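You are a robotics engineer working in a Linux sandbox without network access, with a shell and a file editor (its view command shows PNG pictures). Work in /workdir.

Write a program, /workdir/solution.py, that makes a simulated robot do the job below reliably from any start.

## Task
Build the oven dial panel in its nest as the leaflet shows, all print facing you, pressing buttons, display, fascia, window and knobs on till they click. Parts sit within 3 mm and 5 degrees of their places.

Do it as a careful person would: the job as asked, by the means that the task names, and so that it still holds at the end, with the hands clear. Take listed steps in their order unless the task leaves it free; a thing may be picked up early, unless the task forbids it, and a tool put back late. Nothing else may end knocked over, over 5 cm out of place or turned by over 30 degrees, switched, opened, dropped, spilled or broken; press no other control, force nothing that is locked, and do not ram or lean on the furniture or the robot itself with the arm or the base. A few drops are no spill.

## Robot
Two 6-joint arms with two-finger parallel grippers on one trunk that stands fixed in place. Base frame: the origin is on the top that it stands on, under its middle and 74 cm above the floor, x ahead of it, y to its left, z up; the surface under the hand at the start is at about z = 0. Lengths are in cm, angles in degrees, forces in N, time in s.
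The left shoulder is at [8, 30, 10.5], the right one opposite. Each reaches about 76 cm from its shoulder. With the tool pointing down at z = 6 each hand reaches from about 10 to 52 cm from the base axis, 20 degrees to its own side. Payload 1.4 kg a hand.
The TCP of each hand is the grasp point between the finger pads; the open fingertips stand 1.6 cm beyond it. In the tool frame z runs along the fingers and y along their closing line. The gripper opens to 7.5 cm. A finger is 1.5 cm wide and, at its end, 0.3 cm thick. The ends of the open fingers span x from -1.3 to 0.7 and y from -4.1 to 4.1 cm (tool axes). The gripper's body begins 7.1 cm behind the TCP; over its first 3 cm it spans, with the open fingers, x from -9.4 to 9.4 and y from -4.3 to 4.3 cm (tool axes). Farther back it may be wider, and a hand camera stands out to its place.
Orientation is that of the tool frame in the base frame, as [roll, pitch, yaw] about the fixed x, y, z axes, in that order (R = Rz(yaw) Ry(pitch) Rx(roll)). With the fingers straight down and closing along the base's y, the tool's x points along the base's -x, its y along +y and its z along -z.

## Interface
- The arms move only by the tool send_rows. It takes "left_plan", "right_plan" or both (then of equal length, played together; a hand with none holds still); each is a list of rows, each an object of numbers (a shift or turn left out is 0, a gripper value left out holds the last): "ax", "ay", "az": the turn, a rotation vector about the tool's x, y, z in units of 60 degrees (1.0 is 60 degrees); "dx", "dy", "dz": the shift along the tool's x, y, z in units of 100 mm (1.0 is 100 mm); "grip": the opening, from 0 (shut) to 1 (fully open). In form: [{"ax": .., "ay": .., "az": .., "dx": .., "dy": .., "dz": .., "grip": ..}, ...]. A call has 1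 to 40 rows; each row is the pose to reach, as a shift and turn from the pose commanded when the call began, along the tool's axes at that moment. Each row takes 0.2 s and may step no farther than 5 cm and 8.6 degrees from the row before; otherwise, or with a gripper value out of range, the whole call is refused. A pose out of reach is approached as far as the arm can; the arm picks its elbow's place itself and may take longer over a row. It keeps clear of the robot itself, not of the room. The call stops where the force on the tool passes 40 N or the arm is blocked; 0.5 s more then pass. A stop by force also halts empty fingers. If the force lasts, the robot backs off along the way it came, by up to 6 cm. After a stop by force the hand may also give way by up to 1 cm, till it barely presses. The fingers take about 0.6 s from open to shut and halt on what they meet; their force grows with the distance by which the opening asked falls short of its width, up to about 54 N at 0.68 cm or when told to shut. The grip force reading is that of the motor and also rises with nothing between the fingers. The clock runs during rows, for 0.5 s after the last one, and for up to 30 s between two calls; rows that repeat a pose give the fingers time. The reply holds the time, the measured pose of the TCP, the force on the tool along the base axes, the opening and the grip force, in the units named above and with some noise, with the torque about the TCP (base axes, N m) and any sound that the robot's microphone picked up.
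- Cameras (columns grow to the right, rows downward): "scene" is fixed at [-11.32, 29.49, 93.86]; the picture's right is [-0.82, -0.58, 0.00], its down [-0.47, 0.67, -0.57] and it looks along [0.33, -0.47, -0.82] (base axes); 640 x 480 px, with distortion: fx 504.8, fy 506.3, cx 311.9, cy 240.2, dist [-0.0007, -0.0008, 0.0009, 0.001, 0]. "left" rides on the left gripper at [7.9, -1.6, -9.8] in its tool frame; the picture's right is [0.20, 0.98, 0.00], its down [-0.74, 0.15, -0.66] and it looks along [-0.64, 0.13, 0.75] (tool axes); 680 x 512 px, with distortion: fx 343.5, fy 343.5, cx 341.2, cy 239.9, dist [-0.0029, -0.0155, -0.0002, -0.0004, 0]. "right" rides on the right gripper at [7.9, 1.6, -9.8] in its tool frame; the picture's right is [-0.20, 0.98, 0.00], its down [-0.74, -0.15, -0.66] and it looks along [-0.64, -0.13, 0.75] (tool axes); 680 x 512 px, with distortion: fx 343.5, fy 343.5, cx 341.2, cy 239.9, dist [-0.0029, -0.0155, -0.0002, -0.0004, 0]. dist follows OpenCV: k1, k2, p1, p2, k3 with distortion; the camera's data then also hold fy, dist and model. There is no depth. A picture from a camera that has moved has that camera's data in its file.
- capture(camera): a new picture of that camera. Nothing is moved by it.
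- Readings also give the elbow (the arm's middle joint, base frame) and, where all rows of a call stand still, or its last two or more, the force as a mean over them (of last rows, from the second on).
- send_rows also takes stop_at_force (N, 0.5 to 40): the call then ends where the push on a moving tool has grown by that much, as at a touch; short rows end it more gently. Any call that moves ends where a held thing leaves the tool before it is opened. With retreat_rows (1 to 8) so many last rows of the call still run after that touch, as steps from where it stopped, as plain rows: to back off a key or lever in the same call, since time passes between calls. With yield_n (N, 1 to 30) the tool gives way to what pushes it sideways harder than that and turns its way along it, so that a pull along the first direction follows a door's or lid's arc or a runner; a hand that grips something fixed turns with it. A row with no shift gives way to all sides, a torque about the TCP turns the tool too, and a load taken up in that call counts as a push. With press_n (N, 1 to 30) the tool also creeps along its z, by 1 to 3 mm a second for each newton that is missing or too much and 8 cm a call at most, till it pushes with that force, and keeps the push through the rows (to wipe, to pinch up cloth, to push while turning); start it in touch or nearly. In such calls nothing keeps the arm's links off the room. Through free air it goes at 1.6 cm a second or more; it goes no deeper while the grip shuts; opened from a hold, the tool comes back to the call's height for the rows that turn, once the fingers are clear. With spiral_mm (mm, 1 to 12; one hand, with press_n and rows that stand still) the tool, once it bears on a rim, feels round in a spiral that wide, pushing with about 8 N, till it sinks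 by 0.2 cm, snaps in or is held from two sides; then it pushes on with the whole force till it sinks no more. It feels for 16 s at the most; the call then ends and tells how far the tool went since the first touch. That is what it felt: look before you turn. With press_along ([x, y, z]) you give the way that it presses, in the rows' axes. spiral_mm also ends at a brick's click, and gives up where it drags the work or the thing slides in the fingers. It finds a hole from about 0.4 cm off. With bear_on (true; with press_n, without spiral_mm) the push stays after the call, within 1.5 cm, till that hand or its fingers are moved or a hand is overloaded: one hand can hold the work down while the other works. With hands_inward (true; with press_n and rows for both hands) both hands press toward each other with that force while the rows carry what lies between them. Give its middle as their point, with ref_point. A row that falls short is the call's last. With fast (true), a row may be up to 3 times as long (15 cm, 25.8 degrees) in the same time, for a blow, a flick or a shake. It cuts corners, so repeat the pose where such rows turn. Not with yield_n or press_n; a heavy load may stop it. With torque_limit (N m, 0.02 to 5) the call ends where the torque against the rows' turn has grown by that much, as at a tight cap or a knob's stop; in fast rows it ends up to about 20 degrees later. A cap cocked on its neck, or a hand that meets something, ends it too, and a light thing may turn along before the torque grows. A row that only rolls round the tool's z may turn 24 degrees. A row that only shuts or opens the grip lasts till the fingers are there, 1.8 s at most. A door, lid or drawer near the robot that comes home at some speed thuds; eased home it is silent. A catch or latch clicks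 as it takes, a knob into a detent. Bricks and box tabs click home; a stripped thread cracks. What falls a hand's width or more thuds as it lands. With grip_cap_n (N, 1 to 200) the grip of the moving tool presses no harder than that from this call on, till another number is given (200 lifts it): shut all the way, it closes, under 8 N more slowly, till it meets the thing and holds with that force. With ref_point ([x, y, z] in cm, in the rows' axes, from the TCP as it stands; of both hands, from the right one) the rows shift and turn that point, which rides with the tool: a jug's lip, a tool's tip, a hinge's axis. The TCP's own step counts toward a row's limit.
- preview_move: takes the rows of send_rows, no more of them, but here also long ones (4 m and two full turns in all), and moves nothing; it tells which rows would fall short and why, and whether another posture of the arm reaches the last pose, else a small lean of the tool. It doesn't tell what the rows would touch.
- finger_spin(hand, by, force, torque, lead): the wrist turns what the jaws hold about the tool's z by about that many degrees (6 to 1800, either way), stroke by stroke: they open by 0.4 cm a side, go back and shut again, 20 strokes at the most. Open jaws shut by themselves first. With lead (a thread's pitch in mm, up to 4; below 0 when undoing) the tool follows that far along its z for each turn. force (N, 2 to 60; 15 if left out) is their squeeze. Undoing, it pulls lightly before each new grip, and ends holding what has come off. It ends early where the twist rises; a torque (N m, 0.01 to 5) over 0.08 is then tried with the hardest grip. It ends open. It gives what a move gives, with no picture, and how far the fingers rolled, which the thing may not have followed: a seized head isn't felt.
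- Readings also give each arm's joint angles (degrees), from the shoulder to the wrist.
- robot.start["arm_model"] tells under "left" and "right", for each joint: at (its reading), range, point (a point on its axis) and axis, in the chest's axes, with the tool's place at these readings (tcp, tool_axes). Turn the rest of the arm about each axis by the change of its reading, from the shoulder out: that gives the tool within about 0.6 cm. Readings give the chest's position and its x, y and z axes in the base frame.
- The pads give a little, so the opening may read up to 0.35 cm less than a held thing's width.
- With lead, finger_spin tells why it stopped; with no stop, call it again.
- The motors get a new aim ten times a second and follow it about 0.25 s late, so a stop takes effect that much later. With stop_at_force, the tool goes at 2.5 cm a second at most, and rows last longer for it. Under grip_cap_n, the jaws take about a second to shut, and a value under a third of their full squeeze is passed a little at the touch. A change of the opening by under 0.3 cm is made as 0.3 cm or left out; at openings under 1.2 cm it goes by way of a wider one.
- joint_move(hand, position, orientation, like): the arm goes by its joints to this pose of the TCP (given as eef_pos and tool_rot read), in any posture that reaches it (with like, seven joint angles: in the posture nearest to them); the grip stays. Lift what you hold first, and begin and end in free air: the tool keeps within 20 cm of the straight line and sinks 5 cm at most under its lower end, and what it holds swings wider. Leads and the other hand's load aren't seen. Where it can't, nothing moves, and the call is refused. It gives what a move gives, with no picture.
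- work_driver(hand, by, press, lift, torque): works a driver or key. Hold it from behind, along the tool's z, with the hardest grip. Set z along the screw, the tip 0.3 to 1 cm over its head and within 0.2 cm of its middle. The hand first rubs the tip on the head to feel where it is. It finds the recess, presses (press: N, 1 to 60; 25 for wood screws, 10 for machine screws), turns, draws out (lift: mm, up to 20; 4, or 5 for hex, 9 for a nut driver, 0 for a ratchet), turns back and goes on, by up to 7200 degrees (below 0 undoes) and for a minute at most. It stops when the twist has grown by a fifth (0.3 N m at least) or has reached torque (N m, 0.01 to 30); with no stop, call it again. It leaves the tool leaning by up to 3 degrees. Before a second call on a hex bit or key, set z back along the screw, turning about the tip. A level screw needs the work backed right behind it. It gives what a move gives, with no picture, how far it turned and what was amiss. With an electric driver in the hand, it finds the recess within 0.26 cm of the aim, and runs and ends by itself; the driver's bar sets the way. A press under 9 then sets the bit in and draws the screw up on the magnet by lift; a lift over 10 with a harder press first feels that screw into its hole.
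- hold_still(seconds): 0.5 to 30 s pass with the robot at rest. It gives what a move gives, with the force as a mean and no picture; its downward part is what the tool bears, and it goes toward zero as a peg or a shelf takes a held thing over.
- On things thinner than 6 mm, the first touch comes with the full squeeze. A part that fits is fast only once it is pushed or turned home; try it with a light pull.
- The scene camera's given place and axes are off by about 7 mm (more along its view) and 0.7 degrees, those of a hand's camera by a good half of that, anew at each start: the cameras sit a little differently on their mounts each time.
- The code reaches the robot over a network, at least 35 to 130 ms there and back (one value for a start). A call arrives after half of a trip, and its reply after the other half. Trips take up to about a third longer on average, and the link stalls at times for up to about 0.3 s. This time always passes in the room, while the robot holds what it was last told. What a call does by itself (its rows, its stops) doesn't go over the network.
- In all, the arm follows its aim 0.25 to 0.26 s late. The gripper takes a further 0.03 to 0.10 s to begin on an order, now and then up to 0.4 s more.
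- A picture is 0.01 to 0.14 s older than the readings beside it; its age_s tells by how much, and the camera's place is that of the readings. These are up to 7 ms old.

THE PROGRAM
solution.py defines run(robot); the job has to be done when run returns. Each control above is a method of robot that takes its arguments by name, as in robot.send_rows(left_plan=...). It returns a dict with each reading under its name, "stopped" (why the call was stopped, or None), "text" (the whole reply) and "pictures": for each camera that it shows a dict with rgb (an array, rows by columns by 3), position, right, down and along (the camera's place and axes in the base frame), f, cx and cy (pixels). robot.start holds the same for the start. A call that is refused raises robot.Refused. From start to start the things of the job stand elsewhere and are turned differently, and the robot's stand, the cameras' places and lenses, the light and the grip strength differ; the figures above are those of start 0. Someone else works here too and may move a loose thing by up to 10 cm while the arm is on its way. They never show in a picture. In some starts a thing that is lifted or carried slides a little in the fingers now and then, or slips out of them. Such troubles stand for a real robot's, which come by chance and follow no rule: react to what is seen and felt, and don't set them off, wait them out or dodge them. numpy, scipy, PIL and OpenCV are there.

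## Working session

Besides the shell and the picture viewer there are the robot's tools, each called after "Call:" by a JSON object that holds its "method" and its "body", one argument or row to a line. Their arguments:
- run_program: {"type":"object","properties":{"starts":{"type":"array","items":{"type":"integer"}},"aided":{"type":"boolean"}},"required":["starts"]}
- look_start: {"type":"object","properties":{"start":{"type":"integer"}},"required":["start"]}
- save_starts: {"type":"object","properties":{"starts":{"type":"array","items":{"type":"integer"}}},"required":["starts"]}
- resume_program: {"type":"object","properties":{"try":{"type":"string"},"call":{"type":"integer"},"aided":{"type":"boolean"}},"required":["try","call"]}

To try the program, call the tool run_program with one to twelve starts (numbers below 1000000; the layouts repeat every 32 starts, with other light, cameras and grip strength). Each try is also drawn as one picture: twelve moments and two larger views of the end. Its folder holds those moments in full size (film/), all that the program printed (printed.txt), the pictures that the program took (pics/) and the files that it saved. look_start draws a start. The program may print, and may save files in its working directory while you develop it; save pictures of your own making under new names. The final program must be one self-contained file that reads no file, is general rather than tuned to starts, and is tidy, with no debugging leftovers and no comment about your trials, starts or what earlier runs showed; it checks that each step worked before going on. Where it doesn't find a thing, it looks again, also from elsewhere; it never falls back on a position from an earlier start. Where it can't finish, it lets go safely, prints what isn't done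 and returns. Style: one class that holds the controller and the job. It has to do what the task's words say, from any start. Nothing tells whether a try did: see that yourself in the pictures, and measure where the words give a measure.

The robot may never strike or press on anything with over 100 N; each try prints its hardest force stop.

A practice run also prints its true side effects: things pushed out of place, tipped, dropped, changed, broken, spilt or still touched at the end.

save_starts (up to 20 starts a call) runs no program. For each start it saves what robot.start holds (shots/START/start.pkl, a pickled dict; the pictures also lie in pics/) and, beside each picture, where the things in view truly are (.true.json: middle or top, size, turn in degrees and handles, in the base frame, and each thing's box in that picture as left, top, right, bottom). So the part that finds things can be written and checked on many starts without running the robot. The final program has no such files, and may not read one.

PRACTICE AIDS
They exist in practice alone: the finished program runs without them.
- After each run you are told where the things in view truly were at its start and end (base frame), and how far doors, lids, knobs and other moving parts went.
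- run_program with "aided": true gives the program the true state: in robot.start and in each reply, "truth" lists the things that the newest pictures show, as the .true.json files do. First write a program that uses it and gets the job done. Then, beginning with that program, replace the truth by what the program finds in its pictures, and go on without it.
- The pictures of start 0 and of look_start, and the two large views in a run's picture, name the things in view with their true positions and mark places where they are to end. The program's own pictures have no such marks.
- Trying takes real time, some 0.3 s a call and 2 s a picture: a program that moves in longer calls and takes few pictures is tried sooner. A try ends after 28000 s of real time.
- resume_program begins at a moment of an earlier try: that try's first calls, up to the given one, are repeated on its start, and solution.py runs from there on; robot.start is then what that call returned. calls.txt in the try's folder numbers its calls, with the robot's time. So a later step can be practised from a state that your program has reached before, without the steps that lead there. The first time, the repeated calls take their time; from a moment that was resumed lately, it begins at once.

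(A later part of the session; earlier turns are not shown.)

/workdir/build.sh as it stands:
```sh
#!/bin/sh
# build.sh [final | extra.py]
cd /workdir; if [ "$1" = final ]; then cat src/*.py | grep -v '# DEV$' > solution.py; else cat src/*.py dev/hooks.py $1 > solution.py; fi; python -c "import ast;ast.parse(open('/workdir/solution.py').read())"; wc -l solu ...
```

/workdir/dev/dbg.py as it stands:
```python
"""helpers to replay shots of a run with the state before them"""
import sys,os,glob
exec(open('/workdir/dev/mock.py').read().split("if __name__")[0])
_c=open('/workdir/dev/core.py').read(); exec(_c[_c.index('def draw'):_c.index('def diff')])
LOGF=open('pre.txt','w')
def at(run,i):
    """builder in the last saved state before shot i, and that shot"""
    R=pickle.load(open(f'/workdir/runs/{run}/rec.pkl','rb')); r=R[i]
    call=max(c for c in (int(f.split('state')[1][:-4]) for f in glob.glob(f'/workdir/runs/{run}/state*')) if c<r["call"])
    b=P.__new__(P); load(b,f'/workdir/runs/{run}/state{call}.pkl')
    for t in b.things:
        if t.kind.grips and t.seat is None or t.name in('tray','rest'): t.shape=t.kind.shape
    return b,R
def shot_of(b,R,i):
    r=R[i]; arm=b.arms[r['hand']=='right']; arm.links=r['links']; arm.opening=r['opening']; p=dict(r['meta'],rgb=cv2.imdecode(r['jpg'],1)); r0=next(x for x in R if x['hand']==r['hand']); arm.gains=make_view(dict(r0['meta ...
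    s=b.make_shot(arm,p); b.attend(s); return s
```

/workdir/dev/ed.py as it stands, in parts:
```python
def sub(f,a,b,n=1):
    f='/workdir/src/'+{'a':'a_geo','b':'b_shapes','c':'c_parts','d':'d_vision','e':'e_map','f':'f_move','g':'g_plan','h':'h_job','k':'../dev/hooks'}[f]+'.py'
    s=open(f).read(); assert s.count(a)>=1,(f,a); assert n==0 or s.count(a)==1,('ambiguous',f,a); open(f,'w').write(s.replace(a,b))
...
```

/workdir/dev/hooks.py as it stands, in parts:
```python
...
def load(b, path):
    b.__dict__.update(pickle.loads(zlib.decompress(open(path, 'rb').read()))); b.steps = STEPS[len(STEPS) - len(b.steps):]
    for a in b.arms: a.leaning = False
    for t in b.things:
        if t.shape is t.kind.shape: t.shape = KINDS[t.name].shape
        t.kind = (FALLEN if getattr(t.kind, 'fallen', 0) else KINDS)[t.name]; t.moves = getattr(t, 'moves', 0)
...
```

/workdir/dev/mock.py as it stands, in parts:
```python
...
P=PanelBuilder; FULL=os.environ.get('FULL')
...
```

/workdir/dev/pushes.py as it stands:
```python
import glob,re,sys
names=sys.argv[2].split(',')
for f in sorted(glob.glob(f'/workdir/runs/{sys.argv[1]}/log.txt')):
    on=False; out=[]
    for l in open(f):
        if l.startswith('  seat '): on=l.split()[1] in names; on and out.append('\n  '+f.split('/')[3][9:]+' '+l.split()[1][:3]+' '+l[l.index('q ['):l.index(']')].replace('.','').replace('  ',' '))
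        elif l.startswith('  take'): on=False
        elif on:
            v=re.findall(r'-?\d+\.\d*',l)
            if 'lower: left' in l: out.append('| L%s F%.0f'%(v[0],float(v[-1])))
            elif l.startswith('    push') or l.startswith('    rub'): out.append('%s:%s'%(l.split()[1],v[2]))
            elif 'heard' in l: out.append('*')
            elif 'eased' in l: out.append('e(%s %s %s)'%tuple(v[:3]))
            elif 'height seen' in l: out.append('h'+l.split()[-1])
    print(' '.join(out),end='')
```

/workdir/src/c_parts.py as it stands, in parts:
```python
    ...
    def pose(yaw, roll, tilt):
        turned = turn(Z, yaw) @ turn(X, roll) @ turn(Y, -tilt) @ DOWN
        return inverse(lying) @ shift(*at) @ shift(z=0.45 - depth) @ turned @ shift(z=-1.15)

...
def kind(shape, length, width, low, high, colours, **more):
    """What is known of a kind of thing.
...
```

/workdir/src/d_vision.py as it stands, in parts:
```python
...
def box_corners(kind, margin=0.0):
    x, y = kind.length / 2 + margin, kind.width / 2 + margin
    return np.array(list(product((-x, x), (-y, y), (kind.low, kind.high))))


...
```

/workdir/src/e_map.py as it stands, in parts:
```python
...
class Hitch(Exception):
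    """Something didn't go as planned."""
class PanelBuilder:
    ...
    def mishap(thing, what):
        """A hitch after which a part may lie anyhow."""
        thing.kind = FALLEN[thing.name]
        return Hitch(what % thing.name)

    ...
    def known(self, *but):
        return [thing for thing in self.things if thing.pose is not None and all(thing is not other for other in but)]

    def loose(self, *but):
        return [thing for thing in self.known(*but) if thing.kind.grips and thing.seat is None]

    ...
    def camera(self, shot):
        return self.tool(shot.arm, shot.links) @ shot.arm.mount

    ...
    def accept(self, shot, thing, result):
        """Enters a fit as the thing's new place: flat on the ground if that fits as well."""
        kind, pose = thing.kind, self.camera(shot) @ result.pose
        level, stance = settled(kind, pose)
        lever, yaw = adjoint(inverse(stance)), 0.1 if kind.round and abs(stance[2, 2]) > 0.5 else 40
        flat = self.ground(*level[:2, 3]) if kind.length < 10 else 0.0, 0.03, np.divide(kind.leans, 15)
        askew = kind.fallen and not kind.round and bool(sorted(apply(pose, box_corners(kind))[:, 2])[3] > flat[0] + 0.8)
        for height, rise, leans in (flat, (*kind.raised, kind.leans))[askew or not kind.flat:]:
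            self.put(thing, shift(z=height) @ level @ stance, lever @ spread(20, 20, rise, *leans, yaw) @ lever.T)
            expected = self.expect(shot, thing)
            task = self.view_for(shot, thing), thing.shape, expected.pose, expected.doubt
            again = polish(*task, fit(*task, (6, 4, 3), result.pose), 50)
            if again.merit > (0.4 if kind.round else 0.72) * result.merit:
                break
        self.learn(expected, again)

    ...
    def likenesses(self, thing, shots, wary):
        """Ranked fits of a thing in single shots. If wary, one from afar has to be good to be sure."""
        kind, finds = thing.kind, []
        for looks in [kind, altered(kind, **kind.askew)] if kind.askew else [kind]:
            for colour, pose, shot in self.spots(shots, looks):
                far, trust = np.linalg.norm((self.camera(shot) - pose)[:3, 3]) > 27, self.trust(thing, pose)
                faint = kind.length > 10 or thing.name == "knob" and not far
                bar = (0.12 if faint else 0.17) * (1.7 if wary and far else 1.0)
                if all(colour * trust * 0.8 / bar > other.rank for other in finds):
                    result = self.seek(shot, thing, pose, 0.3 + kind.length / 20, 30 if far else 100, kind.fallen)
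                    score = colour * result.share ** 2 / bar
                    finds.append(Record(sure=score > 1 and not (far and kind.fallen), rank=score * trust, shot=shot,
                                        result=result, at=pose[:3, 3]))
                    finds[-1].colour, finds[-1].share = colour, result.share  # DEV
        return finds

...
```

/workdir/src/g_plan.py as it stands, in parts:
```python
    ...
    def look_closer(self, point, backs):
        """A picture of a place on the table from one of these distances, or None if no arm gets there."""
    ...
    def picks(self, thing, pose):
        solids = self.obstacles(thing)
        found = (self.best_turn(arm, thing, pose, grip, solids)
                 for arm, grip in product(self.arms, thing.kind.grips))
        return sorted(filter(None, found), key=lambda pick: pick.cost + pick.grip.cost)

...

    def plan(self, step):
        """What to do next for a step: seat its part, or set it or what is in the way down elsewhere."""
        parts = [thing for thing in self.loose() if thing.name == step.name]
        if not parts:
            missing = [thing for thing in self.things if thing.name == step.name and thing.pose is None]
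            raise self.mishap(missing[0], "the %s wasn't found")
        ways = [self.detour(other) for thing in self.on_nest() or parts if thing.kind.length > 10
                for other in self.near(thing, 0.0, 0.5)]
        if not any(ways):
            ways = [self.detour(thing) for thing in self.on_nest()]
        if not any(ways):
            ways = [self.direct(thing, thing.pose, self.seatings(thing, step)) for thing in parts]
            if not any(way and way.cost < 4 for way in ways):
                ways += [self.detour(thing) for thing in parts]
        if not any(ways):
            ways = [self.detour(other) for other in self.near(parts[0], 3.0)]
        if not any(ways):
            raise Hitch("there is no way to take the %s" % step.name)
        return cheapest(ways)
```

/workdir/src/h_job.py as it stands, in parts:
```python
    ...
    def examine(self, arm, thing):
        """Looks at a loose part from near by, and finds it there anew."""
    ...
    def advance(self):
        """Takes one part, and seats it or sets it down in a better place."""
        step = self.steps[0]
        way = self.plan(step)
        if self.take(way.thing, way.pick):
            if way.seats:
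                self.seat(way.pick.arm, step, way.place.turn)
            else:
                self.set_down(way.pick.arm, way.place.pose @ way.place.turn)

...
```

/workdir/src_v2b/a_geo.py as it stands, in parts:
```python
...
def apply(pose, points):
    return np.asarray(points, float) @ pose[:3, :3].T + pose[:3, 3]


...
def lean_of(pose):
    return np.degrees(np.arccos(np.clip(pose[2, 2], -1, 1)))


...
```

View /workdir/view/a.png

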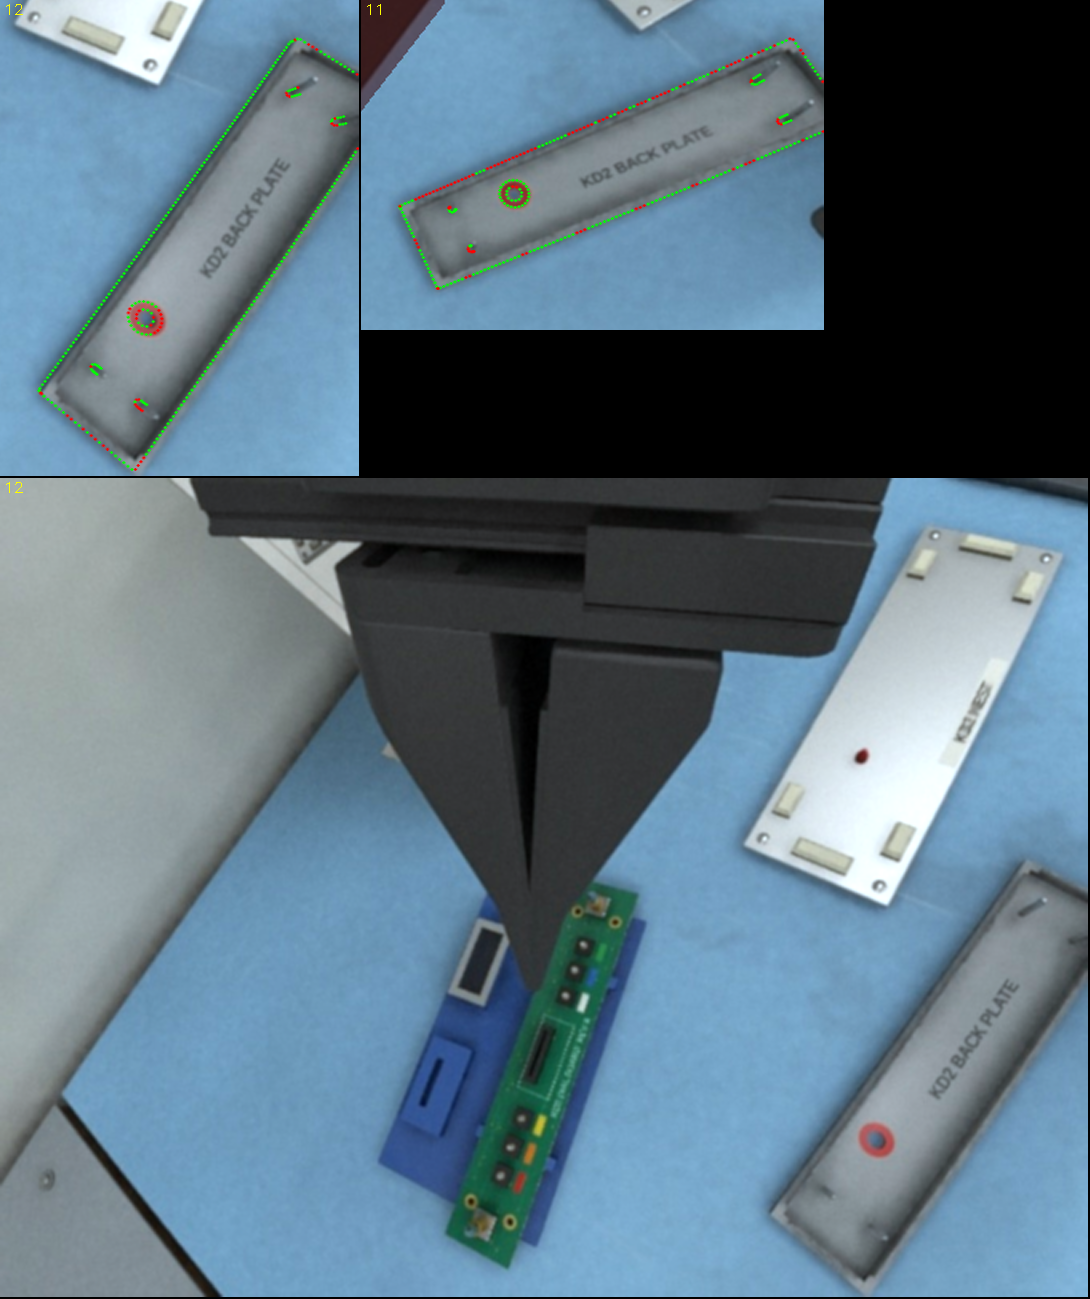

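```bash
cd /workdir/dev; export OMP_NUM_THREADS=1 OPENBLAS_NUM_THREADS=1; cat ed.py; cat > /tmp/e1.py <<'E'
from ed import *
sub('e','''        askew = kind.fallen and not kind.round and bool(sorted(apply(pose, box_corners(kind))[:, 2])[3] > flat[0] + 0.8)
        for height, rise, leans in (flat, (*kind.raised, kind.leans))[askew or not kind.flat:]:
''','''        askew = kind.fallen and not kind.round and sorted(apply(pose, box_corners(kind))[:, 2])[3] > flat[0] + 0.8
        lies = [flat] if kind.flat and not askew else []
        if not lies or thing.name == "display" or pose[2, 3] > flat[0] + stance[2, 3]:  # nothing lies lower than flat
            lies.append((*kind.raised, kind.leans))
        for height, rise, leans in lies:
''')
sub('e','''                    score = colour * result.share ** 2 / bar
''','''                    at = apply(self.camera(shot), result.pose[:3, 3])
                    new = all(np.hypot(*(other.pose[:3, 3] - at)[:2]) > 0.9 for other in self.loose()
                              if other.name == thing.name)
                    score = new * colour * result.share ** 2 / bar
''')
sub('g','''        """What to do next for a step: seat its part, or set it or what is in the way down elsewhere."""
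        parts = [thing for thing in self.loose() if thing.name == step.name]
        if not parts:
            missing = [thing for thing in self.things if thing.name == step.name and thing.pose is None]
            raise self.mishap(missing[0], "the %s wasn't found")
''','''        """What to do next for a step: seat one of these parts, or set it or what is in the way down elsewhere."""
''')
sub('g','def plan(self, step):','def plan(self, step, parts):')
sub('g','''        if not any(ways):
            raise Hitch("there is no way to take the %s" % step.name)
''','')
sub('h','''        way = self.plan(step)
''','''        parts = [thing for thing in self.loose() if thing.name == step.name]
        if not parts:
            missing = [thing for thing in self.things if thing.name == step.name and thing.pose is None]
            raise self.mishap(missing[0], "the %s wasn't found")
        way = self.plan(step, parts)
        if way is None:  # from afar it may have seemed to lie worse than it does
            shot = self.look_closer(parts[0].pose[:3, 3], (16, 11))
            if shot:
                self.examine(shot.arm, parts[0])
            way = self.plan(step, parts)
        if way is None:
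            raise Hitch("there is no way to take the %s" % step.name)
''')
E
python - <<E
exec(open('/tmp/e1.py').read())
E
grep -n "\.plan(" *.py | head; cd ..; ./build.sh
```

```text
def sub(f,a,b,n=1):
    f='/workdir/src/'+{'a':'a_geo','b':'b_shapes','c':'c_parts','d':'d_vision','e':'e_map','f':'f_move','g':'g_plan','h':'h_job','k':'../dev/hooks'}[f]+'.py'
    s=open(f).read(); assert s.count(a)>=1,(f,a); assert n==0 or s.count(a)==1,('ambiguous',f,a); open(f,'w').write(s.replace(a,b))
def cut(f,a,b,new):
    """replace from a up to (not including) b"""
    f='/workdir/src/'+{'a':'a_geo','b':'b_shapes','c':'c_parts','d':'d_vision','e':'e_map','f':'f_move','g':'g_plan','h':'h_job','k':'../dev/hooks'}[f]+'.py'
    s=open(f).read(); assert s.count(a)==1,(f,a,s.count(a)); i=s.index(a); j=s.index(b,i) if b else len(s); open(f,'w').write(s[:i]+new+s[j:])
t_a.py:7:way=b.plan(b.steps[0]); print(way.pick.grip.tilt,way.seats)
1942 solution.py
```

```bash
cd /workdir/dev; export OMP_NUM_THREADS=1 OPENBLAS_NUM_THREADS=1; cat > /tmp/e1.py <<'E'
from ed import *
sub('e','''        if not lies or thing.name == "display" or pose[2, 3] > flat[0] + stance[2, 3]:  # nothing lies lower than flat
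''','''        if not lies or kind.length < 10 or pose[2, 3] > stance[2, 3]:  # a fit that sinks into the table is mistaken
''')
E
python - <<E
exec(open('/tmp/e1.py').read())
E
cd ..; ./build.sh; cd dev; python t_sv.py 10 029_start109 020_start77; cat > /tmp/d109b.py <<'E'
exec(open('/workdir/dev/dbg.py').read())
b=P.__new__(P); load(b,'/tmp/mock/state109.pkl')
for t in b.known(): print(t.name,t.pose[:3,3],round(lean_of(t.pose),1),end='; ')
t=b.named['plate']; print(len(b.picks(t,t.pose)))
E
python /tmp/d109b.py
cat > /tmp/zs.py <<'E'
exec(open('/workdir/dev/dbg.py').read())
for r in sorted(glob.glob('/workdir/runs/02[489]_start*')):
    f=sorted(glob.glob(r+'/state*.pkl'),key=lambda s:int(s.split('state')[-1][:-4]))[0]
    b=P.__new__(P); load(b,f)
    print(r[14:],'; '.join('%s z%.2f l%.1f'%(n[:3],t.pose[2,3],lean_of(t.pose)) for n in ('nest','tray','rest','plate','fascia','board','window','display') for t in [b.named[n]] if t.pose is not None), 'small z', np.round([min(t.pose[2,3] for t in b.known() if t.kind.round),max(t.pose[2,3] for t in b.known() if t.kind.round)],2))
E
python /tmp/zs.py
```

```text
1942 solution.py
start109 60s boa? c54 s61 err 0.3; dis c85 s72 err 0.5; kno? c62 s67 err 0.0; kno? c78 s56 err 0.1; spa? c72 s62 err 0.1
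start77 57s dis c87 s78 err 0.5; spa? c79 s60 err 0.1
nest [28.74 24.49  0.82] 0.0; leaflet [55.17 23.1  12.86] 60.0; tray [ 27.68 -10.39   0.4 ] 0.0; rest [40.53 59.24  0.3 ] 0.0; plate [17.02 46.78 -0.02] 0.1; fascia [ 52.51 -15.91   3.3 ] 0.0; board [37.55 58.63  1.61] 0.6; window [45.12 55.56  1.8 ] 0.0; display [42.3  21.28  1.26] 20.2; knob [ 29.99 -20.4    2.2 ] 0.0; knob [ 30.03 -15.7    2.2 ] 0.0; red [ 24.9  -12.07   2.2 ] 0.0; orange [25.   -0.01  2.2 ] 0.0; yellow [ 24.8  -20.13   2.2 ] 0.0; white [24.88 -8.06  2.2 ] 0.0; blue [ 24.88 -16.1    2.2 ] 0.0; green [24.95 -4.11  2.2 ] 0.0; spacer [30.14 -7.71  2.2 ] 0.0; spacer [ 30.08 -11.59   2.2 ] 0.0; spacer [30.2  -0.07  2.2 ] 0.0; spacer [30.18 -3.91  2.2 ] 0.0; 15
024_start67 nes z0.80 l0.0; tra z0.40 l0.0; res z0.30 l0.0; pla z-0.00 l0.0; fas z3.29 l0.0; boa z1.64 l0.4; win z1.80 l0.0; dis z1.26 l20.5 small z [2.2 2.2]
024_start70 nes z0.82 l0.0; tra z0.39 l0.0; res z0.30 l0.0; pla z-0.01 l0.1; fas z3.30 l0.0; boa z1.09 l4.3; win z1.80 l0.0; dis z1.26 l20.8 small z [2.11 2.2 ]
024_start73 nes z0.81 l0.0; tra z0.40 l0.0; res z0.30 l0.0; pla z-0.00 l0.0; fas z3.30 l0.0; boa z0.24 l0.1; win z1.80 l0.0; dis z1.26 l19.6 small z [2.11 2.2 ]
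024_start86 nes z0.84 l0.0; tra z0.39 l0.0; res z0.28 l0.0; pla z0.01 l0.0; fas z3.29 l0.0; boa z1.34 l7.7; win z1.80 l0.0; dis z1.32 l12.9 small z [2.06 2.2 ]
024_start87 nes z0.81 l0.0; tra z0.39 l0.0; res z0.30 l0.0; pla z-0.01 l0.0; fas z3.30 l0.0; boa z1.18 l8.9; win z1.80 l0.0; dis z1.26 l20.0 small z [2.2 2.4]
024_start89 nes z0.80 l0.0; tra z0.41 l0.0; res z0.29 l0.0; pla z0.01 l0.0; fas z3.29 l0.1; boa z1.43 l0.7; win z1.80 l0.0; dis z1.26 l20.3 small z [2.2 2.2]
024_start90 nes z0.81 l0.0; tra z0.39 l0.0; res z0.30 l0.0; pla z-0.01 l0.1; fas z3.30 l0.0; boa z1.11 l13.8; win z1.80 l0.0; dis z2.06 l19.7 small z [2.2  2.21]
024_start91 nes z0.84 l0.0; tra z0.40 l0.0; res z0.29 l0.0; pla z-0.00 l0.0; fas z3.28 l0.1; boa z0.85 l1.1; win z1.80 l0.0; dis z1.29 l25.2 small z [2.2  2.37]
024_start92 nes z0.82 l0.0; tra z0.38 l0.0; res z0.30 l0.0; pla z-0.00 l0.1; fas z3.30 l0.0; boa z0.32 l2.3; win z1.80 l0.0; dis z1.25 l22.1 small z [2.2 2.2]
024_start93 nes z0.81 l0.0; tra z0.38 l0.0; res z0.30 l0.0; pla z-0.00 l0.0; fas z3.30 l0.0; boa z0.78 l3.8; win z1.80 l0.0; dis z1.26 l19.7 small z [2.2  2.51]
024_start94 nes z0.83 l0.0; tra z0.39 l0.0; res z0.29 l0.0; pla z0.01 l0.0; fas z3.30 l0.1; boa z1.48 l0.3; win z1.80 l0.0; dis z1.25 l20.3 small z [2.2 2.2]
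024_start95 nes z0.81 l0.0; tra z0.40 l0.0; res z0.31 l0.0; pla z-0.02 l0.0; fas z3.29 l0.0; boa z1.84 l1.4; win z1.80 l0.0; dis z1.26 l20.1 small z [1.91 2.2 ]
028_start100 nes z0.81 l0.0; tra z0.40 l0.0; res z0.29 l0.0; pla z0.00 l0.0; fas z3.30 l0.0; boa z1.39 l0.3; win z1.80 l0.0; dis z1.26 l20.8 small z [2.08 2.2 ]
028_start101 nes z0.82 l0.0; tra z0.40 l0.0; res z0.30 l0.0; pla z0.01 l0.0; fas z3.28 l0.1; boa z0.21 l7.3; win z1.80 l0.0; dis z1.26 l20.6 small z [2.2 2.2]
028_start102 nes z0.83 l0.0; tra z0.40 l0.0; res z0.31 l0.0; pla z-0.02 l0.1; fas z3.30 l0.0; boa z1.06 l4.5; win z1.80 l0.0; dis z1.26 l20.7 small z [1.96 2.2 ]
028_start103 nes z0.81 l0.0; tra z0.40 l0.0; res z0.29 l0.0; pla z0.00 l0.0; fas z3.30 l0.0; boa z0.85 l2.7; win z1.80 l0.0; dis z1.17 l4.1 small z [2.1 2.2]
028_start104 nes z0.82 l0.0; tra z0.40 l0.0; res z0.29 l0.0; pla z0.00 l0.0; fas z3.29 l0.0; boa z1.33 l9.4; win z1.80 l0.0; dis z1.56 l20.7 small z [2.2 2.2]
028_start105 nes z0.82 l0.0; tra z0.40 l0.0; res z0.29 l0.0; pla z-0.00 l0.0; fas z3.30 l0.0; boa z0.27 l0.1; win z1.80 l0.0; dis z1.26 l19.9 small z [2.12 2.2 ]
028_start106 nes z0.81 l0.0; tra z0.40 l0.0; res z0.29 l0.0; pla z0.01 l0.0; fas z3.30 l0.0; boa z1.51 l1.6; win z1.80 l0.0; dis z1.25 l20.3 small z [2.02 2.2 ]
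028_start107 nes z0.81 l0.0; tra z0.40 l0.0; res z0.29 l0.0; pla z0.01 l0.0; fas z3.30 l0.0; boa z1.36 l0.6; win z1.80 l0.0; dis z1.29 l35.0 small z [2.05 2.26]
028_start96 nes z0.82 l0.0; tra z0.40 l0.0; res z0.29 l0.0; pla z-0.01 l0.0; fas z3.30 l0.0; boa z1.53 l1.4; win z1.80 l0.0; dis z1.26 l19.2 small z [1.99 2.2 ]
028_start97 nes z0.80 l0.0; tra z0.40 l0.0; res z0.30 l0.0; pla z-0.00 l0.1; fas z3.30 l0.0; boa z1.48 l0.8; win z1.80 l0.0; dis z1.22 l35.0 small z [2.16 2.2 ]
028_start98 nes z0.80 l0.0; tra z0.40 l0.0; res z0.30 l0.0; pla z-0.00 l0.0; fas z3.30 l0.0; boa z0.51 l5.1; win z1.80 l0.0; dis z1.26 l20.2 small z [2.12 2.2 ]
028_start99 nes z0.81 l0.0; tra z0.41 l0.0; res z0.30 l0.0; pla z0.07 l5.2; fas z3.29 l0.0; boa z1.57 l0.9; win z1.80 l0.0; dis z1.26 l20.9 small z [2.2 2.2]
029_start108 nes z0.81 l0.0; tra z0.40 l0.0; res z0.30 l0.0; pla z-0.00 l0.0; fas z3.30 l0.0; boa z1.38 l14.7; win z1.80 l0.0; dis z1.26 l20.1 small z [2.2 2.2]
029_start109 nes z0.81 l0.0; tra z0.41 l0.0; res z0.29 l0.0; pla z-0.47 l6.1; fas z3.30 l0.0; boa z1.49 l0.3; win z1.80 l0.0; dis z1.26 l20.2 small z [2.2 2.2]
029_start110 nes z0.82 l0.0; tra z0.40 l0.0; res z0.31 l0.0; pla z-0.02 l0.1; fas z3.30 l0.0; boa z0.78 l5.2; win z1.80 l0.0; dis z1.26 l20.5 small z [2.2 2.2]
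029_start111 nes z0.84 l0.0; tra z0.38 l0.0; res z0.29 l0.0; pla z0.01 l0.0; fas z3.29 l0.0; boa z1.57 l0.8; win z1.80 l0.0; dis z1.26 l20.1 small z [2.15 2.2 ]
029_start112 nes z0.83 l0.0; tra z0.39 l0.0; res z0.29 l0.0; pla z-0.00 l0.0; fas z3.30 l0.1; boa z0.23 l1.2; win z1.80 l0.0; dis z1.56 l19.3 small z [2.2 2.2]
029_start113 nes z0.81 l0.0; tra z0.39 l0.0; res z0.30 l0.0; pla z-0.00 l0.0; fas z3.30 l0.0; boa z1.67 l0.7; win z1.80 l0.0; dis z1.26 l20.3 small z [2.2 2.2]
029_start114 nes z0.81 l0.0; tra z0.40 l0.0; res z0.30 l0.0; pla z0.00 l0.0; fas z3.30 l0.0; boa z0.96 l15.8; win z1.20 l0.0; dis z1.26 l20.4 small z [2.2 2.2]
029_start115 nes z0.82 l0.0; tra z0.41 l0.0; res z0.30 l0.0; pla z-0.02 l0.1; fas z3.29 l0.0; boa z1.80 l1.6; win z1.80 l0.0; dis z1.26 l20.3 small z [2.2 2.2]
029_start116 nes z0.81 l0.0; tra z0.40 l0.0; res z0.29 l0.0; pla z0.01 l0.0; fas z3.29 l0.0; boa z1.36 l0.5; win z1.80 l0.0; dis z1.26 l19.8 small z [2.2 2.2]
029_start117 nes z0.81 l0.0; tra z0.41 l0.0; res z0.30 l0.0; pla z-0.01 l0.1; fas z3.30 l0.0; boa z1.55 l1.1; win z1.80 l0.0; dis z1.26 l19.5 small z [2.2 2.2]
029_start118 nes z0.83 l0.0; tra z0.41 l0.0; res z0.29 l0.0; pla z0.01 l0.0; fas z3.29 l0.1; boa z1.35 l7.7; win z1.80 l0.0; dis z1.56 l20.8 small z [2.2 2.2]
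029_start119 nes z0.81 l0.0; tra z0.42 l0.0; res z0.29 l0.0; pla z0.00 l0.0; fas z3.29 l0.0; boa z1.10 l8.9; win z1.80 l0.0; dis z1.26 l20.5 small z [2.2 2.2]
```

```bash
cd /workdir/dev; export OMP_NUM_THREADS=1 OPENBLAS_NUM_THREADS=1; cat > /tmp/e1.py <<'E'
from ed import *
sub('e','''        if not lies or kind.length < 10 or pose[2, 3] > stance[2, 3]:  # a fit that sinks into the table is mistaken
''','''        if kind.lies_on:
''')
E
python - <<E
exec(open('/tmp/e1.py').read())
E
cd ..; ./build.sh; python dev/digest.py 029 | cut -c1-900
```

```text
1942 solution.py
108: S ~boa pla:-0 spa:0 spa:-1 spa:-2 spa:-2 boa:-1 red:-0*+ ora:-0*+ yel:1*+ whi:-1*+ blu:-0*+ gre:1* dis:7*+ ~fas fas:4+*+ win:1+*+ kno:1* kno:-1*+ calls 582 real 1794 cpu 111
109: S ! is no way to take the plate! S ! is no way to take the plate! S ! is no way to take the plate! S ! is no way to take the plate! S ! is no way to take the plate! S ! is no way to take the plate! S ! is no way to take the plate! calls 201 real 1272 cpu 337
110: S pla:1=-0.16 spa:-1 spa:-1 spa:-1=-0.18 spa:-1 ~boa !d slipped out of the fingers! S boa:-1 red:-0* ora:0* yel:-0* whi:-0* blu:-1* gre:0* dis:6*+ fas:4*+ ~win win:1*+ kno:0* kno:1* calls 864 real 2503 cpu 175
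111: S pla:-1=-0.15 spa:0 !he spacer isn't where it was! S spa:-1 spa:-2 spa:-0 boa:-0 red:-1*+ ora:0* ~yel yel:0*+ whi:1* blu:1*+ gre:0* ~dis dis:6+,6*+ ~fas fas:0+*+ win:0+*+ ~kno kno:1* kno:1*+ calls 657 real 2090 cpu 158
112: S pla:-0=-0.15 spa:-1 spa:-1=-0.15 spa:-0 spa:-1 boa:0 red:0*+ ora:-0*+ yel:1* whi:-0*+ blu:-1*+ gre:-0*+ dis:7*+ ~fas fas:-1+*+ win:0+*+ kno:1* kno:-1*+ calls 542 real 1701 cpu 103
113: S pla:1=-0.15 spa:-2 spa:-0 spa:-2=-0.21 spa:-3 boa:-1 red:-2*+ ora:-0*+ yel:-0*+ !the white isn't where it was! S whi:-0*+ blu:1+++,-3* gre:0*+ ~dis dis:6*+ fas:1+*+ win:1+*+ kno:-0*+ kno:-1*+ calls 582 real 1907 cpu 145
114: S pla:-1=-0.16 spa:-2 spa:22 spa:-0 spa:-1 ~boa boa:-1 ~red red:0* ora:-0* ~yel yel:0*+ whi:0*+ blu:-1*+ gre:-0* dis:7*+ ~fas fas:1*+ win:1+*+ ~kno kno:-1*+ kno:-0* calls 616 real 1843 cpu 117
115: S ~pla pla:-0 spa:-1 spa:-2 spa:-1 spa:-2 ~boa boa:-0 red:0*+ ora:1* yel:0* whi:0* blu:-0* gre:0* ~dis dis:7+,6*+ fas:0+*+ ~win win:0+*+ kno:1* kno:1* calls 604 real 1914 cpu 122
116: S pla:-1 spa:-0 spa:-0 spa:-1 spa:-1 boa:-0 ~red red:-0* ora:0* ~yel yel:-2* whi:0* blu:-0*+ gre:-1* ~dis dis:9+,7*+=0.26 ~fas fas:7* win:0+*+ ~kno kno:-0*=0.17 kno:10+,10+,10+,10+,10*+ calls 715 real 2372 cpu 175
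117: S pla:-1 spa:-0 spa:-1 spa:-1 spa:0 boa:0 red:-0* ora:1* yel:0* whi:0* blu:-0* gre:1* ~dis dis:7*+ fas:-0+*+=-0.17 ~win win:1*+ kno:-1*+ kno:-1* calls 561 real 1780 cpu 105
118: S ~boa pla:-0 spa:-1 spa:-1 spa:-2 spa:-0 boa:5 red:0* ora:0* yel:-1* !the white isn't where it was! S whi:0* blu:-0* gre:0* dis:6*+ ~fas fas:4+*+ win:1+*+ kno:1*+ kno:-1* calls 675 real 2077 cpu 158
119: S ~boa pla:-1=-0.15 spa:-1=-0.15 spa:-1=-0.16 spa:-0 spa:-0 boa:-0 !the red isn't where it was! S red:-1* ora:0*+ yel:1* whi:0* blu:0*+ gre:1* ~dis dis:7*+ ~fas fas:4*+ win:0+*+ kno:1*+ kno:0*+ calls 598 real 1987 cpu 143
```

```bash
cd /workdir; python dev/pushes.py "029_start116" knob,fascia,display | cut -c1-260; cat dev/digest.py
```

```text
  116 dis q [-41  8 112 60 -1 -51 | L0.93 F10 8:0.85 15:0.79 e(0.15 0.08 0.96) | L0.72 F7 8:0.46 * 15:0.13 e(0.1 0.03 0.28) h0.26 
  116 fas q [-41  9 113 58 -2 -50 | L0.66 F12 6:-0.19 * 8:-0.35 e(-0.03 -0.2 -0.23) h-0.02 
  116 kno q [ -9  1 115 63 -2 10 | L-0.05 F4 * 8:-0.22 e(0.03 0.23 -0.13) h0.17 
  116 kno q [55 28 81 60 10 36 | L0.95 F6 8:0.88 15:0.75 e(-0.04 0.05 1.06) | L1.01 F6 8:0.89 15:0.77 e(0.01 0. 1.06) | L1.01 F7 8:0.88 15:0.74 e(0.07 0.16 1.02) | L0.96 F6 8:0.87 15:0.75 e(-0.2 0.13 1.07) | L0.97 F6 8:0.87 * 15:-0.49 e(0.03 -0.27 -0.3) h-0.14
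"""digest.py RUN [starts]: one line per start: per part 'name:tries(left..)force height'"""
import sys,glob,re
for d in sorted(glob.glob(f'/workdir/runs/{sys.argv[1]}_start*'),key=lambda p:int(p.split('start')[1])):
    s=d.split('start')[1]
    if len(sys.argv)>2 and s not in sys.argv[2].split(','): continue
    out=[]; cur=None
    for l in open(d+'/log.txt'):
        if l.startswith('  seat '): cur=[l.split()[1][:3],[],'']; out.append(cur)
        elif l.startswith('  set down'): out.append(['~'+name,[],'']); cur=None
        elif l.startswith('  take'): name=l.split()[1][:3]; cur=None
        elif l.startswith('SURVEY'): out.append(['S',[],'']); cur=None
        elif l.startswith('HITCH'): out.append(['!'+l[6:l.index(' call')][-28:]+'!',[],'']); cur=None
        elif l.startswith('END'): out.append([l.strip()[4:],[],''])
        elif cur:
            if 'lower: left' in l: cur[1].append('%.0f'%(float(l.split()[2])*10))
            elif 'PRESS' in l: cur[1].append('P')
            elif 'heard' in l and cur[1]: cur[1][-1]+='*'
            elif '  push ' in l and float(l.split()[1])>12: cur[1][-1]+='+'
            elif 'height seen' in l: h=l.split()[-1]; cur[2]='' if h!='None' and abs(float(h))<.15 else '='+h
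    print(s+':',' '.join(c[0]+(':'+','.join(c[1]) if c[1] else '')+c[2] for c in out))
```

```bash
cd /workdir; grep -n "lower: left 2.2" runs/029_start114/log.txt; n=$(grep -n "lower: left 2.2" runs/029_start114/log.txt | head -1 | cut -d: -f1); sed -n "$((n-14)),$((n+12))p" runs/029_start114/log.txt | cut -c1-170; echo; n=$(grep -n "seat knob" runs/029_start116/log.txt | tail -1 | cut -d: -f1); sed -n "$((n-14)),\$p" runs/029_start116/log.txt | grep -v "stage\|settle 0" | cut -c1-150 | head -90
```

```text
      #148 nest s0.58 n379 True moved [ 0.04 -0.04 -0.11 -0.1  -0.21  0.01]
      #148 board s0.55 n55 True moved [ 0.   -0.02  0.01 -0.03  0.03 -0.06]
    lower: left 0.97 [0.06 0.08 0.97] [ 0.34 -0.23 -0.03] F [0.4, 0.4, 5.7]
    push 8 [  -0.03   -0.09    0.87   -0.02    0.1  -179.11] F [-1.4, -0.5, 9.7]
      TEXT ['heard: snap'] call 707
    push 15 [   0.15   -0.31   -0.49    2.33   -2.12 -179.14] F [1.2, 1.7, 12.6]
    eased [ 0.03 -0.27 -0.3 ] F [1.9, 1.5, 0.5]
      #149 nest s0.67 n497 True moved [-0.03  0.05  0.03 -0.36 -0.06 -0.01]
      #149 board s0.66 n118 True moved [ 0.13 -0.15 -0.02 -0.06  0.18 -1.21]
      #149 at seat knob s0.52 n33
    height seen -0.14
    SEATED knob [   0.     -0.11   -0.14   -0.72   -0.37 -180.  ]
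END calls 715 real 2372 cpu 175sed: invalid option -- '1'
Usage: sed [OPTION]... {script-only-if-no-other-script} [input-file]...

  -n, --quiet, --silent
                 suppress automatic printing of pattern space
      --debug
                 annotate program execution
  -e script, --expression=script
                 add the script to the commands to be executed
  -f script-file, --file=script-file
                 add the contents of script-file to the commands to be executed
  --follow-symlinks
                 follow symlinks when processing in place
  -i[SUFFIX], --in-place[=SUFFIX]
                 edit files in place (makes backup if SUFFIX supplied)
  -l N, --line-length=N
                 specify the desired line-wrap length for the 'l' command
  --posix
                 disable all GNU extensions.
  -E, -r, --regexp-extended
                 use extended regular expressions in the script
                 (for portability use POSIX -E).
  -s, --separate
                 consider files as separate rather than as a single,
                 continuous long stream.
      --sandbox
                 operate in sandbox mode (disable e/r/w commands).
  -u, --unbuffered
                 load minimal amounts of data from the input files and flush
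                 the output buffers more often
  -z, --null-data
                 separate lines by NUL characters
      --help     display this help and exit
      --version  output version information and exit

If no -e, --expression, -f, or --file option is given, then the first
non-option argument is taken as the sed script to interpret.  All
remaining arguments are names of input files; if no input files are
specified, then the standard input is read.

GNU sed home page: <https://www.gnu.org/software/sed/>.
General help using GNU software: <https://www.gnu.org/gethelp/>.
```

```bash
cd /workdir; n=$(grep -n "lower: left 2.[12]" runs/029_start114/log.txt | head -1 | cut -d: -f1); sed -n "$((n-14)),$((n+12))p" runs/029_start114/log.txt | cut -c1-170; echo; n=$(grep -n "take knob" runs/029_start116/log.txt | tail -1 | cut -d: -f1); sed -n "$n,\$p" runs/029_start116/log.txt | grep -v "stage\|settle 0\|push" | cut -c1-150 | head -70
```

```text
      #26 nest s0.71 n293 True moved [-0.07 -0.23 -0.03 -0.57  0.13  0.26]
      #27 held spacer s0.33 n5 | s0.50 n8 vs taken [-0.06  0.01 -0.08  0.02  1.46  0.  ] w 1.04
      #27 nest s0.71 n292 True moved [-0.01  0.06 -0.03  0.03  0.11  0.14]
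    settle 2 calls [0.04 0.03 0.09] [-0.23 -0.37  0.36]
      #28 held spacer s0.24 n3 | s0.45 n7 vs taken [-0.06  0.01 -0.08  0.02  1.46  0.  ] w 1.04
      #28 nest s0.70 n276 True moved [-0.01 -0.09 -0.02 -0.14  0.05  0.05]
    settle 2 calls [ 0.05 -0.02 -0.04] [-0.47 -0.05 -0.33]
      #29 held spacer s0.32 n5 | s0.50 n8 vs taken [-0.06  0.01 -0.08  0.01  1.47  0.  ] w 1.04
      #29 nest s0.71 n285 True moved [ 0.03 -0.02  0.   -0.05  0.    0.01]
    settle 0 calls [ 0.05  0.01 -0.05] [-0.46 -0.05 -0.29]
      stage 2.75 [0.08 0.01 2.82] F [1.0, -0.4, 0.9]
      stage 2.45 [-0.06  0.05  2.34] F [-0.4, -0.8, 0.6]
      stage 1.85 [0.02 0.03 2.19] F [0.4, 0.3, 6.0]
      stage 1.85 [0.02 0.02 2.18] F [-2.0, 0.5, 7.9]
    lower: left 2.18 [0.02 0.02 2.18] [-0.07 -0.17  0.11] F [-2.0, 0.5, 7.9]
    push 6 [-0.03  0.01  1.44 -0.55 -0.12 89.93] F [2.3, -1.3, 1.4]
    push 12 [-0.07 -0.12  0.08 -1.07  0.82 89.85] F [3.6, -0.7, 2.8]
    eased [-0.    0.11  0.01] F [0.6, -0.9, -0.2]
      #30 nest s0.66 n281 True moved [ 0.02  0.06  0.04  0.15 -0.01  0.05]
      #30 at seat spacer s0.51 n32
    height seen -0.13
    SEATED spacer [ 0.    0.   -0.13  0.22 -0.49 90.06]
STEP spacer [10.   1.4  2.1] call 121 clock 254.6 real 613 cpu 65
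  take spacer [ 31.37 -16.     2.2 ] right tilt 0 w 1.2  cost 0.0 q [ 28.  16. 109.  54.   1.  -0.] call 121
      #31 nest s0.83 n95 True moved [-0.2  -0.21  0.25 -0.83  0.24 -0.12]
      #31 accept spacer s0.62 n40 [ 31.56 -15.87   2.15] yaw 0.1 lean 0.0 
      #32 nest s0.81 n88 True moved [-0.02 -0.03  0.   -0.26 -0.05 -0.03]

  take knob [ 32.5 -30.5   2.2] right tilt 15 w 2.8  cost 0.1 q [ -1.  -2. 129.  38.   2.   2.] call 621
      #131 accept knob s0.64 n41 [ 32.6  -30.51   2.2 ] yaw 0.0 lean 0.0 
      #132 knob s0.59 n37 True moved [-0.05  0.    0.04 -0.01 -0.04  0.01]
    settle 1 calls [0.05 0.04 0.01] [-0.1   0.16  0.11]
    taken: w 2.69 off [-0.05  0.   -0.01  0.   -0.16  0.  ]
  seat knob q [55. 28. 81. 60. 10. 36.] call 630
      #133 held knob s0.59 n22 | s0.60 n22 vs taken [ 0.03 -0.01  0.02  0.05  0.34  0.  ] w 2.69
      #133 nest s0.56 n362 True moved [ 0.06 -0.25  0.18 -0.01 -0.14  0.09]
      #133 board s0.56 n29 True moved [ 0.01  0.03 -0.01 -0.08  0.01 -0.13]
      #134 held knob s0.42 n15 | s0.43 n15 vs taken [ 0.02 -0.01  0.04 -0.16  0.33  0.  ] w 2.69
      #134 nest s0.58 n390 True moved [ 0.01 -0.03 -0.01  0.16 -0.22 -0.05]
      #134 board s0.53 n43 True moved [-0.01  0.02  0.02 -0.07  0.03 -0.15]
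    settle 1 calls [-0.01  0.02 -0.06] [-0.37 -0.14  0.94]
      #135 held knob s0.51 n18 | s0.53 n19 vs taken [ 0.   -0.    0.05  0.    0.21  0.  ] w 2.69
      #135 nest s0.59 n389 True moved [-0.08 -0.06 -0.    0.18 -0.09  0.15]
      #135 board s0.55 n49 True moved [-0.01 -0.01  0.04 -0.03  0.07 -0.03]
    settle 1 calls [0.01 0.01 0.03] [-0.18  0.18  0.08]
      #136 held knob s0.52 n19 | s0.55 n19 vs taken [-0.   -0.    0.05 -0.07  0.37  0.  ] w 2.69
      #136 nest s0.59 n394 True moved [-0.02 -0.02  0.03  0.2  -0.09  0.03]
      #136 board s0.55 n44 True moved [-0.01  0.01  0.02 -0.05  0.04 -0.07]
    lower: left 0.95 [0.05 0.04 0.95] [ 0.38 -0.23 -0.04] F [1.1, 0.3, 6.2]
    eased [-0.04  0.05  1.06] F [0.3, -0.2, 0.9]
      #137 held knob s0.57 n21 | s0.59 n21 vs taken [-0.01 -0.01  0.05 -0.09  0.45  0.  ] w 2.69
      #137 nest s0.58 n393 True moved [-0.   -0.   -0.02  0.02 -0.12  0.03]
      #137 board s0.51 n42 True moved [-0.    0.01  0.02 -0.07  0.03 -0.08]
      #138 held knob s0.44 n16 | s0.45 n16 vs taken [ 0.01 -0.01  0.04 -0.16  0.36  0.  ] w 2.69
      #138 nest s0.57 n384 True moved [ 0.03 -0.04 -0.04  0.01 -0.18 -0.02]
      #138 board s0.55 n41 True moved [-0.    0.02  0.01 -0.04  0.04 -0.07]
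    settle 1 calls [-0.01 -0.03 -0.04] [-0.04 -0.1   0.3 ]
      #139 held knob s0.48 n17 | s0.49 n18 vs taken [ 0.01 -0.01  0.04 -0.14  0.32  0.  ] w 2.69
      #139 nest s0.58 n391 True moved [ 0.01 -0.01  0.    0.11 -0.1   0.07]
      #139 board s0.55 n45 True moved [-0.    0.01  0.01 -0.03  0.03 -0.03]
    lower: left 1.01 [0.05 0.06 1.01] [ 0.4  -0.26 -0.06] F [1.5, 2.8, 6.5]
    eased [0.01 0.   1.06] F [0.5, -0.9, -0.5]
      #140 held knob s0.56 n20 | s0.58 n21 vs taken [-0.01 -0.01  0.05 -0.06  0.46  0.  ] w 2.69
      #140 nest s0.57 n385 True moved [-0.    0.01 -0.01 -0.03 -0.1   0.04]
      #140 board s0.52 n45 True moved [-0.   -0.    0.01 -0.03  0.04 -0.04]
      #141 held knob s0.51 n18 | s0.52 n19 vs taken [ 0.02 -0.01  0.03 -0.03  0.51  0.  ] w 2.69
      #141 nest s0.58 n398 True moved [ 0.1   0.01 -0.02 -0.02 -0.17 -0.05]
      #141 board s0.53 n36 True moved [ 0.    0.01  0.   -0.02  0.02 -0.01]
    settle 2 calls [0.03 0.01 0.07] [-0.03  0.28 -1.05]
      #142 held knob s0.51 n19 | s0.53 n19 vs taken [ 0.01 -0.01  0.04  0.    0.32  0.  ] w 2.69
      #142 nest s0.58 n402 True moved [-0.09 -0.07  0.01 -0.04  0.01  0.09]
      #142 board s0.53 n33 True moved [-0.   -0.01  0.01 -0.01  0.02  0.02]
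    settle 2 calls [ 0.01 -0.03  0.02] [ 0.06  0.54 -0.79]
      #143 held knob s0.54 n20 | s0.57 n20 vs taken [-0.   -0.    0.05 -0.03  0.24  0.  ] w 2.69
      #143 nest s0.58 n395 True moved [-0.01 -0.01 -0.03  0.02 -0.13  0.02]
      #143 board s0.54 n39 True moved [-0.   -0.01  0.01 -0.01  0.02 -0.03]
    lower: left 1.01 [0.1  0.06 1.01] [ 0.52 -0.39 -0.02] F [1.8, 2.0, 7.0]
    eased [0.07 0.16 1.02] F [-0.1, -0.1, 0.5]
      #144 held knob s0.57 n21 | s0.60 n21 vs taken [-0.   -0.01  0.05 -0.11  0.29  0.  ] w 2.69
      #144 nest s0.58 n397 True moved [-0.02  0.02 -0.04  0.09 -0.1  -0.03]
      #144 board s0.51 n33 True moved [-0.   -0.01  0.01 -0.01  0.01 -0.03]
      #145 held knob s0.48 n17 | s0.51 n18 vs taken [ 0.   -0.01  0.04 -0.13  0.32  0.  ] w 2.69
      #145 nest s0.57 n385 True moved [ 0.04 -0.07  0.02 -0.02 -0.17  0.08]
      #145 board s0.54 n42 True moved [-0.01 -0.    0.02 -0.02  0.03 -0.04]
    lower: left 0.96 [0.14 0.09 0.96] [ 0.33 -0.24  0.07] F [2.5, 0.5, 5.6]
    eased [-0.2   0.13  1.07] F [-1.3, -2.0, -0.5]
      #146 held knob s0.55 n20 | s0.59 n21 vs taken [-0.01 -0.01  0.05 -0.09  0.43  0.  ] w 2.69
      #146 nest s0.58 n387 True moved [ 0.07  0.03 -0.01 -0.   -0.16 -0.06]
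      #146 board s0.52 n41 True moved [-0.   -0.01  0.01 -0.02  0.02 -0.07]
      #147 held knob s0.44 n16 | s0.46 n16 vs taken [ 0.01 -0.01  0.04 -0.15  0.33  0.  ] w 2.69
      #147 nest s0.57 n378 True moved [-0.02 -0.03  0.08  0.03  0.02  0.05]
      #147 board s0.59 n47 True moved [-0.01 -0.01  0.02 -0.02  0.04  0.08]
    settle 3 calls [-0.04 -0.04 -0.03] [-0.3   0.09  0.83]
      #148 held knob s0.45 n16 | s0.49 n17 vs taken [ 0.01 -0.01  0.04 -0.06  0.34  0.  ] w 2.69
      #148 nest s0.58 n379 True moved [ 0.04 -0.04 -0.11 -0.1  -0.21  0.01]
      #148 board s0.55 n55 True moved [ 0.   -0.02  0.01 -0.03  0.03 -0.06]
    lower: left 0.97 [0.06 0.08 0.97] [ 0.34 -0.23 -0.03] F [0.4, 0.4, 5.7]
      TEXT ['heard: snap'] call 707
```

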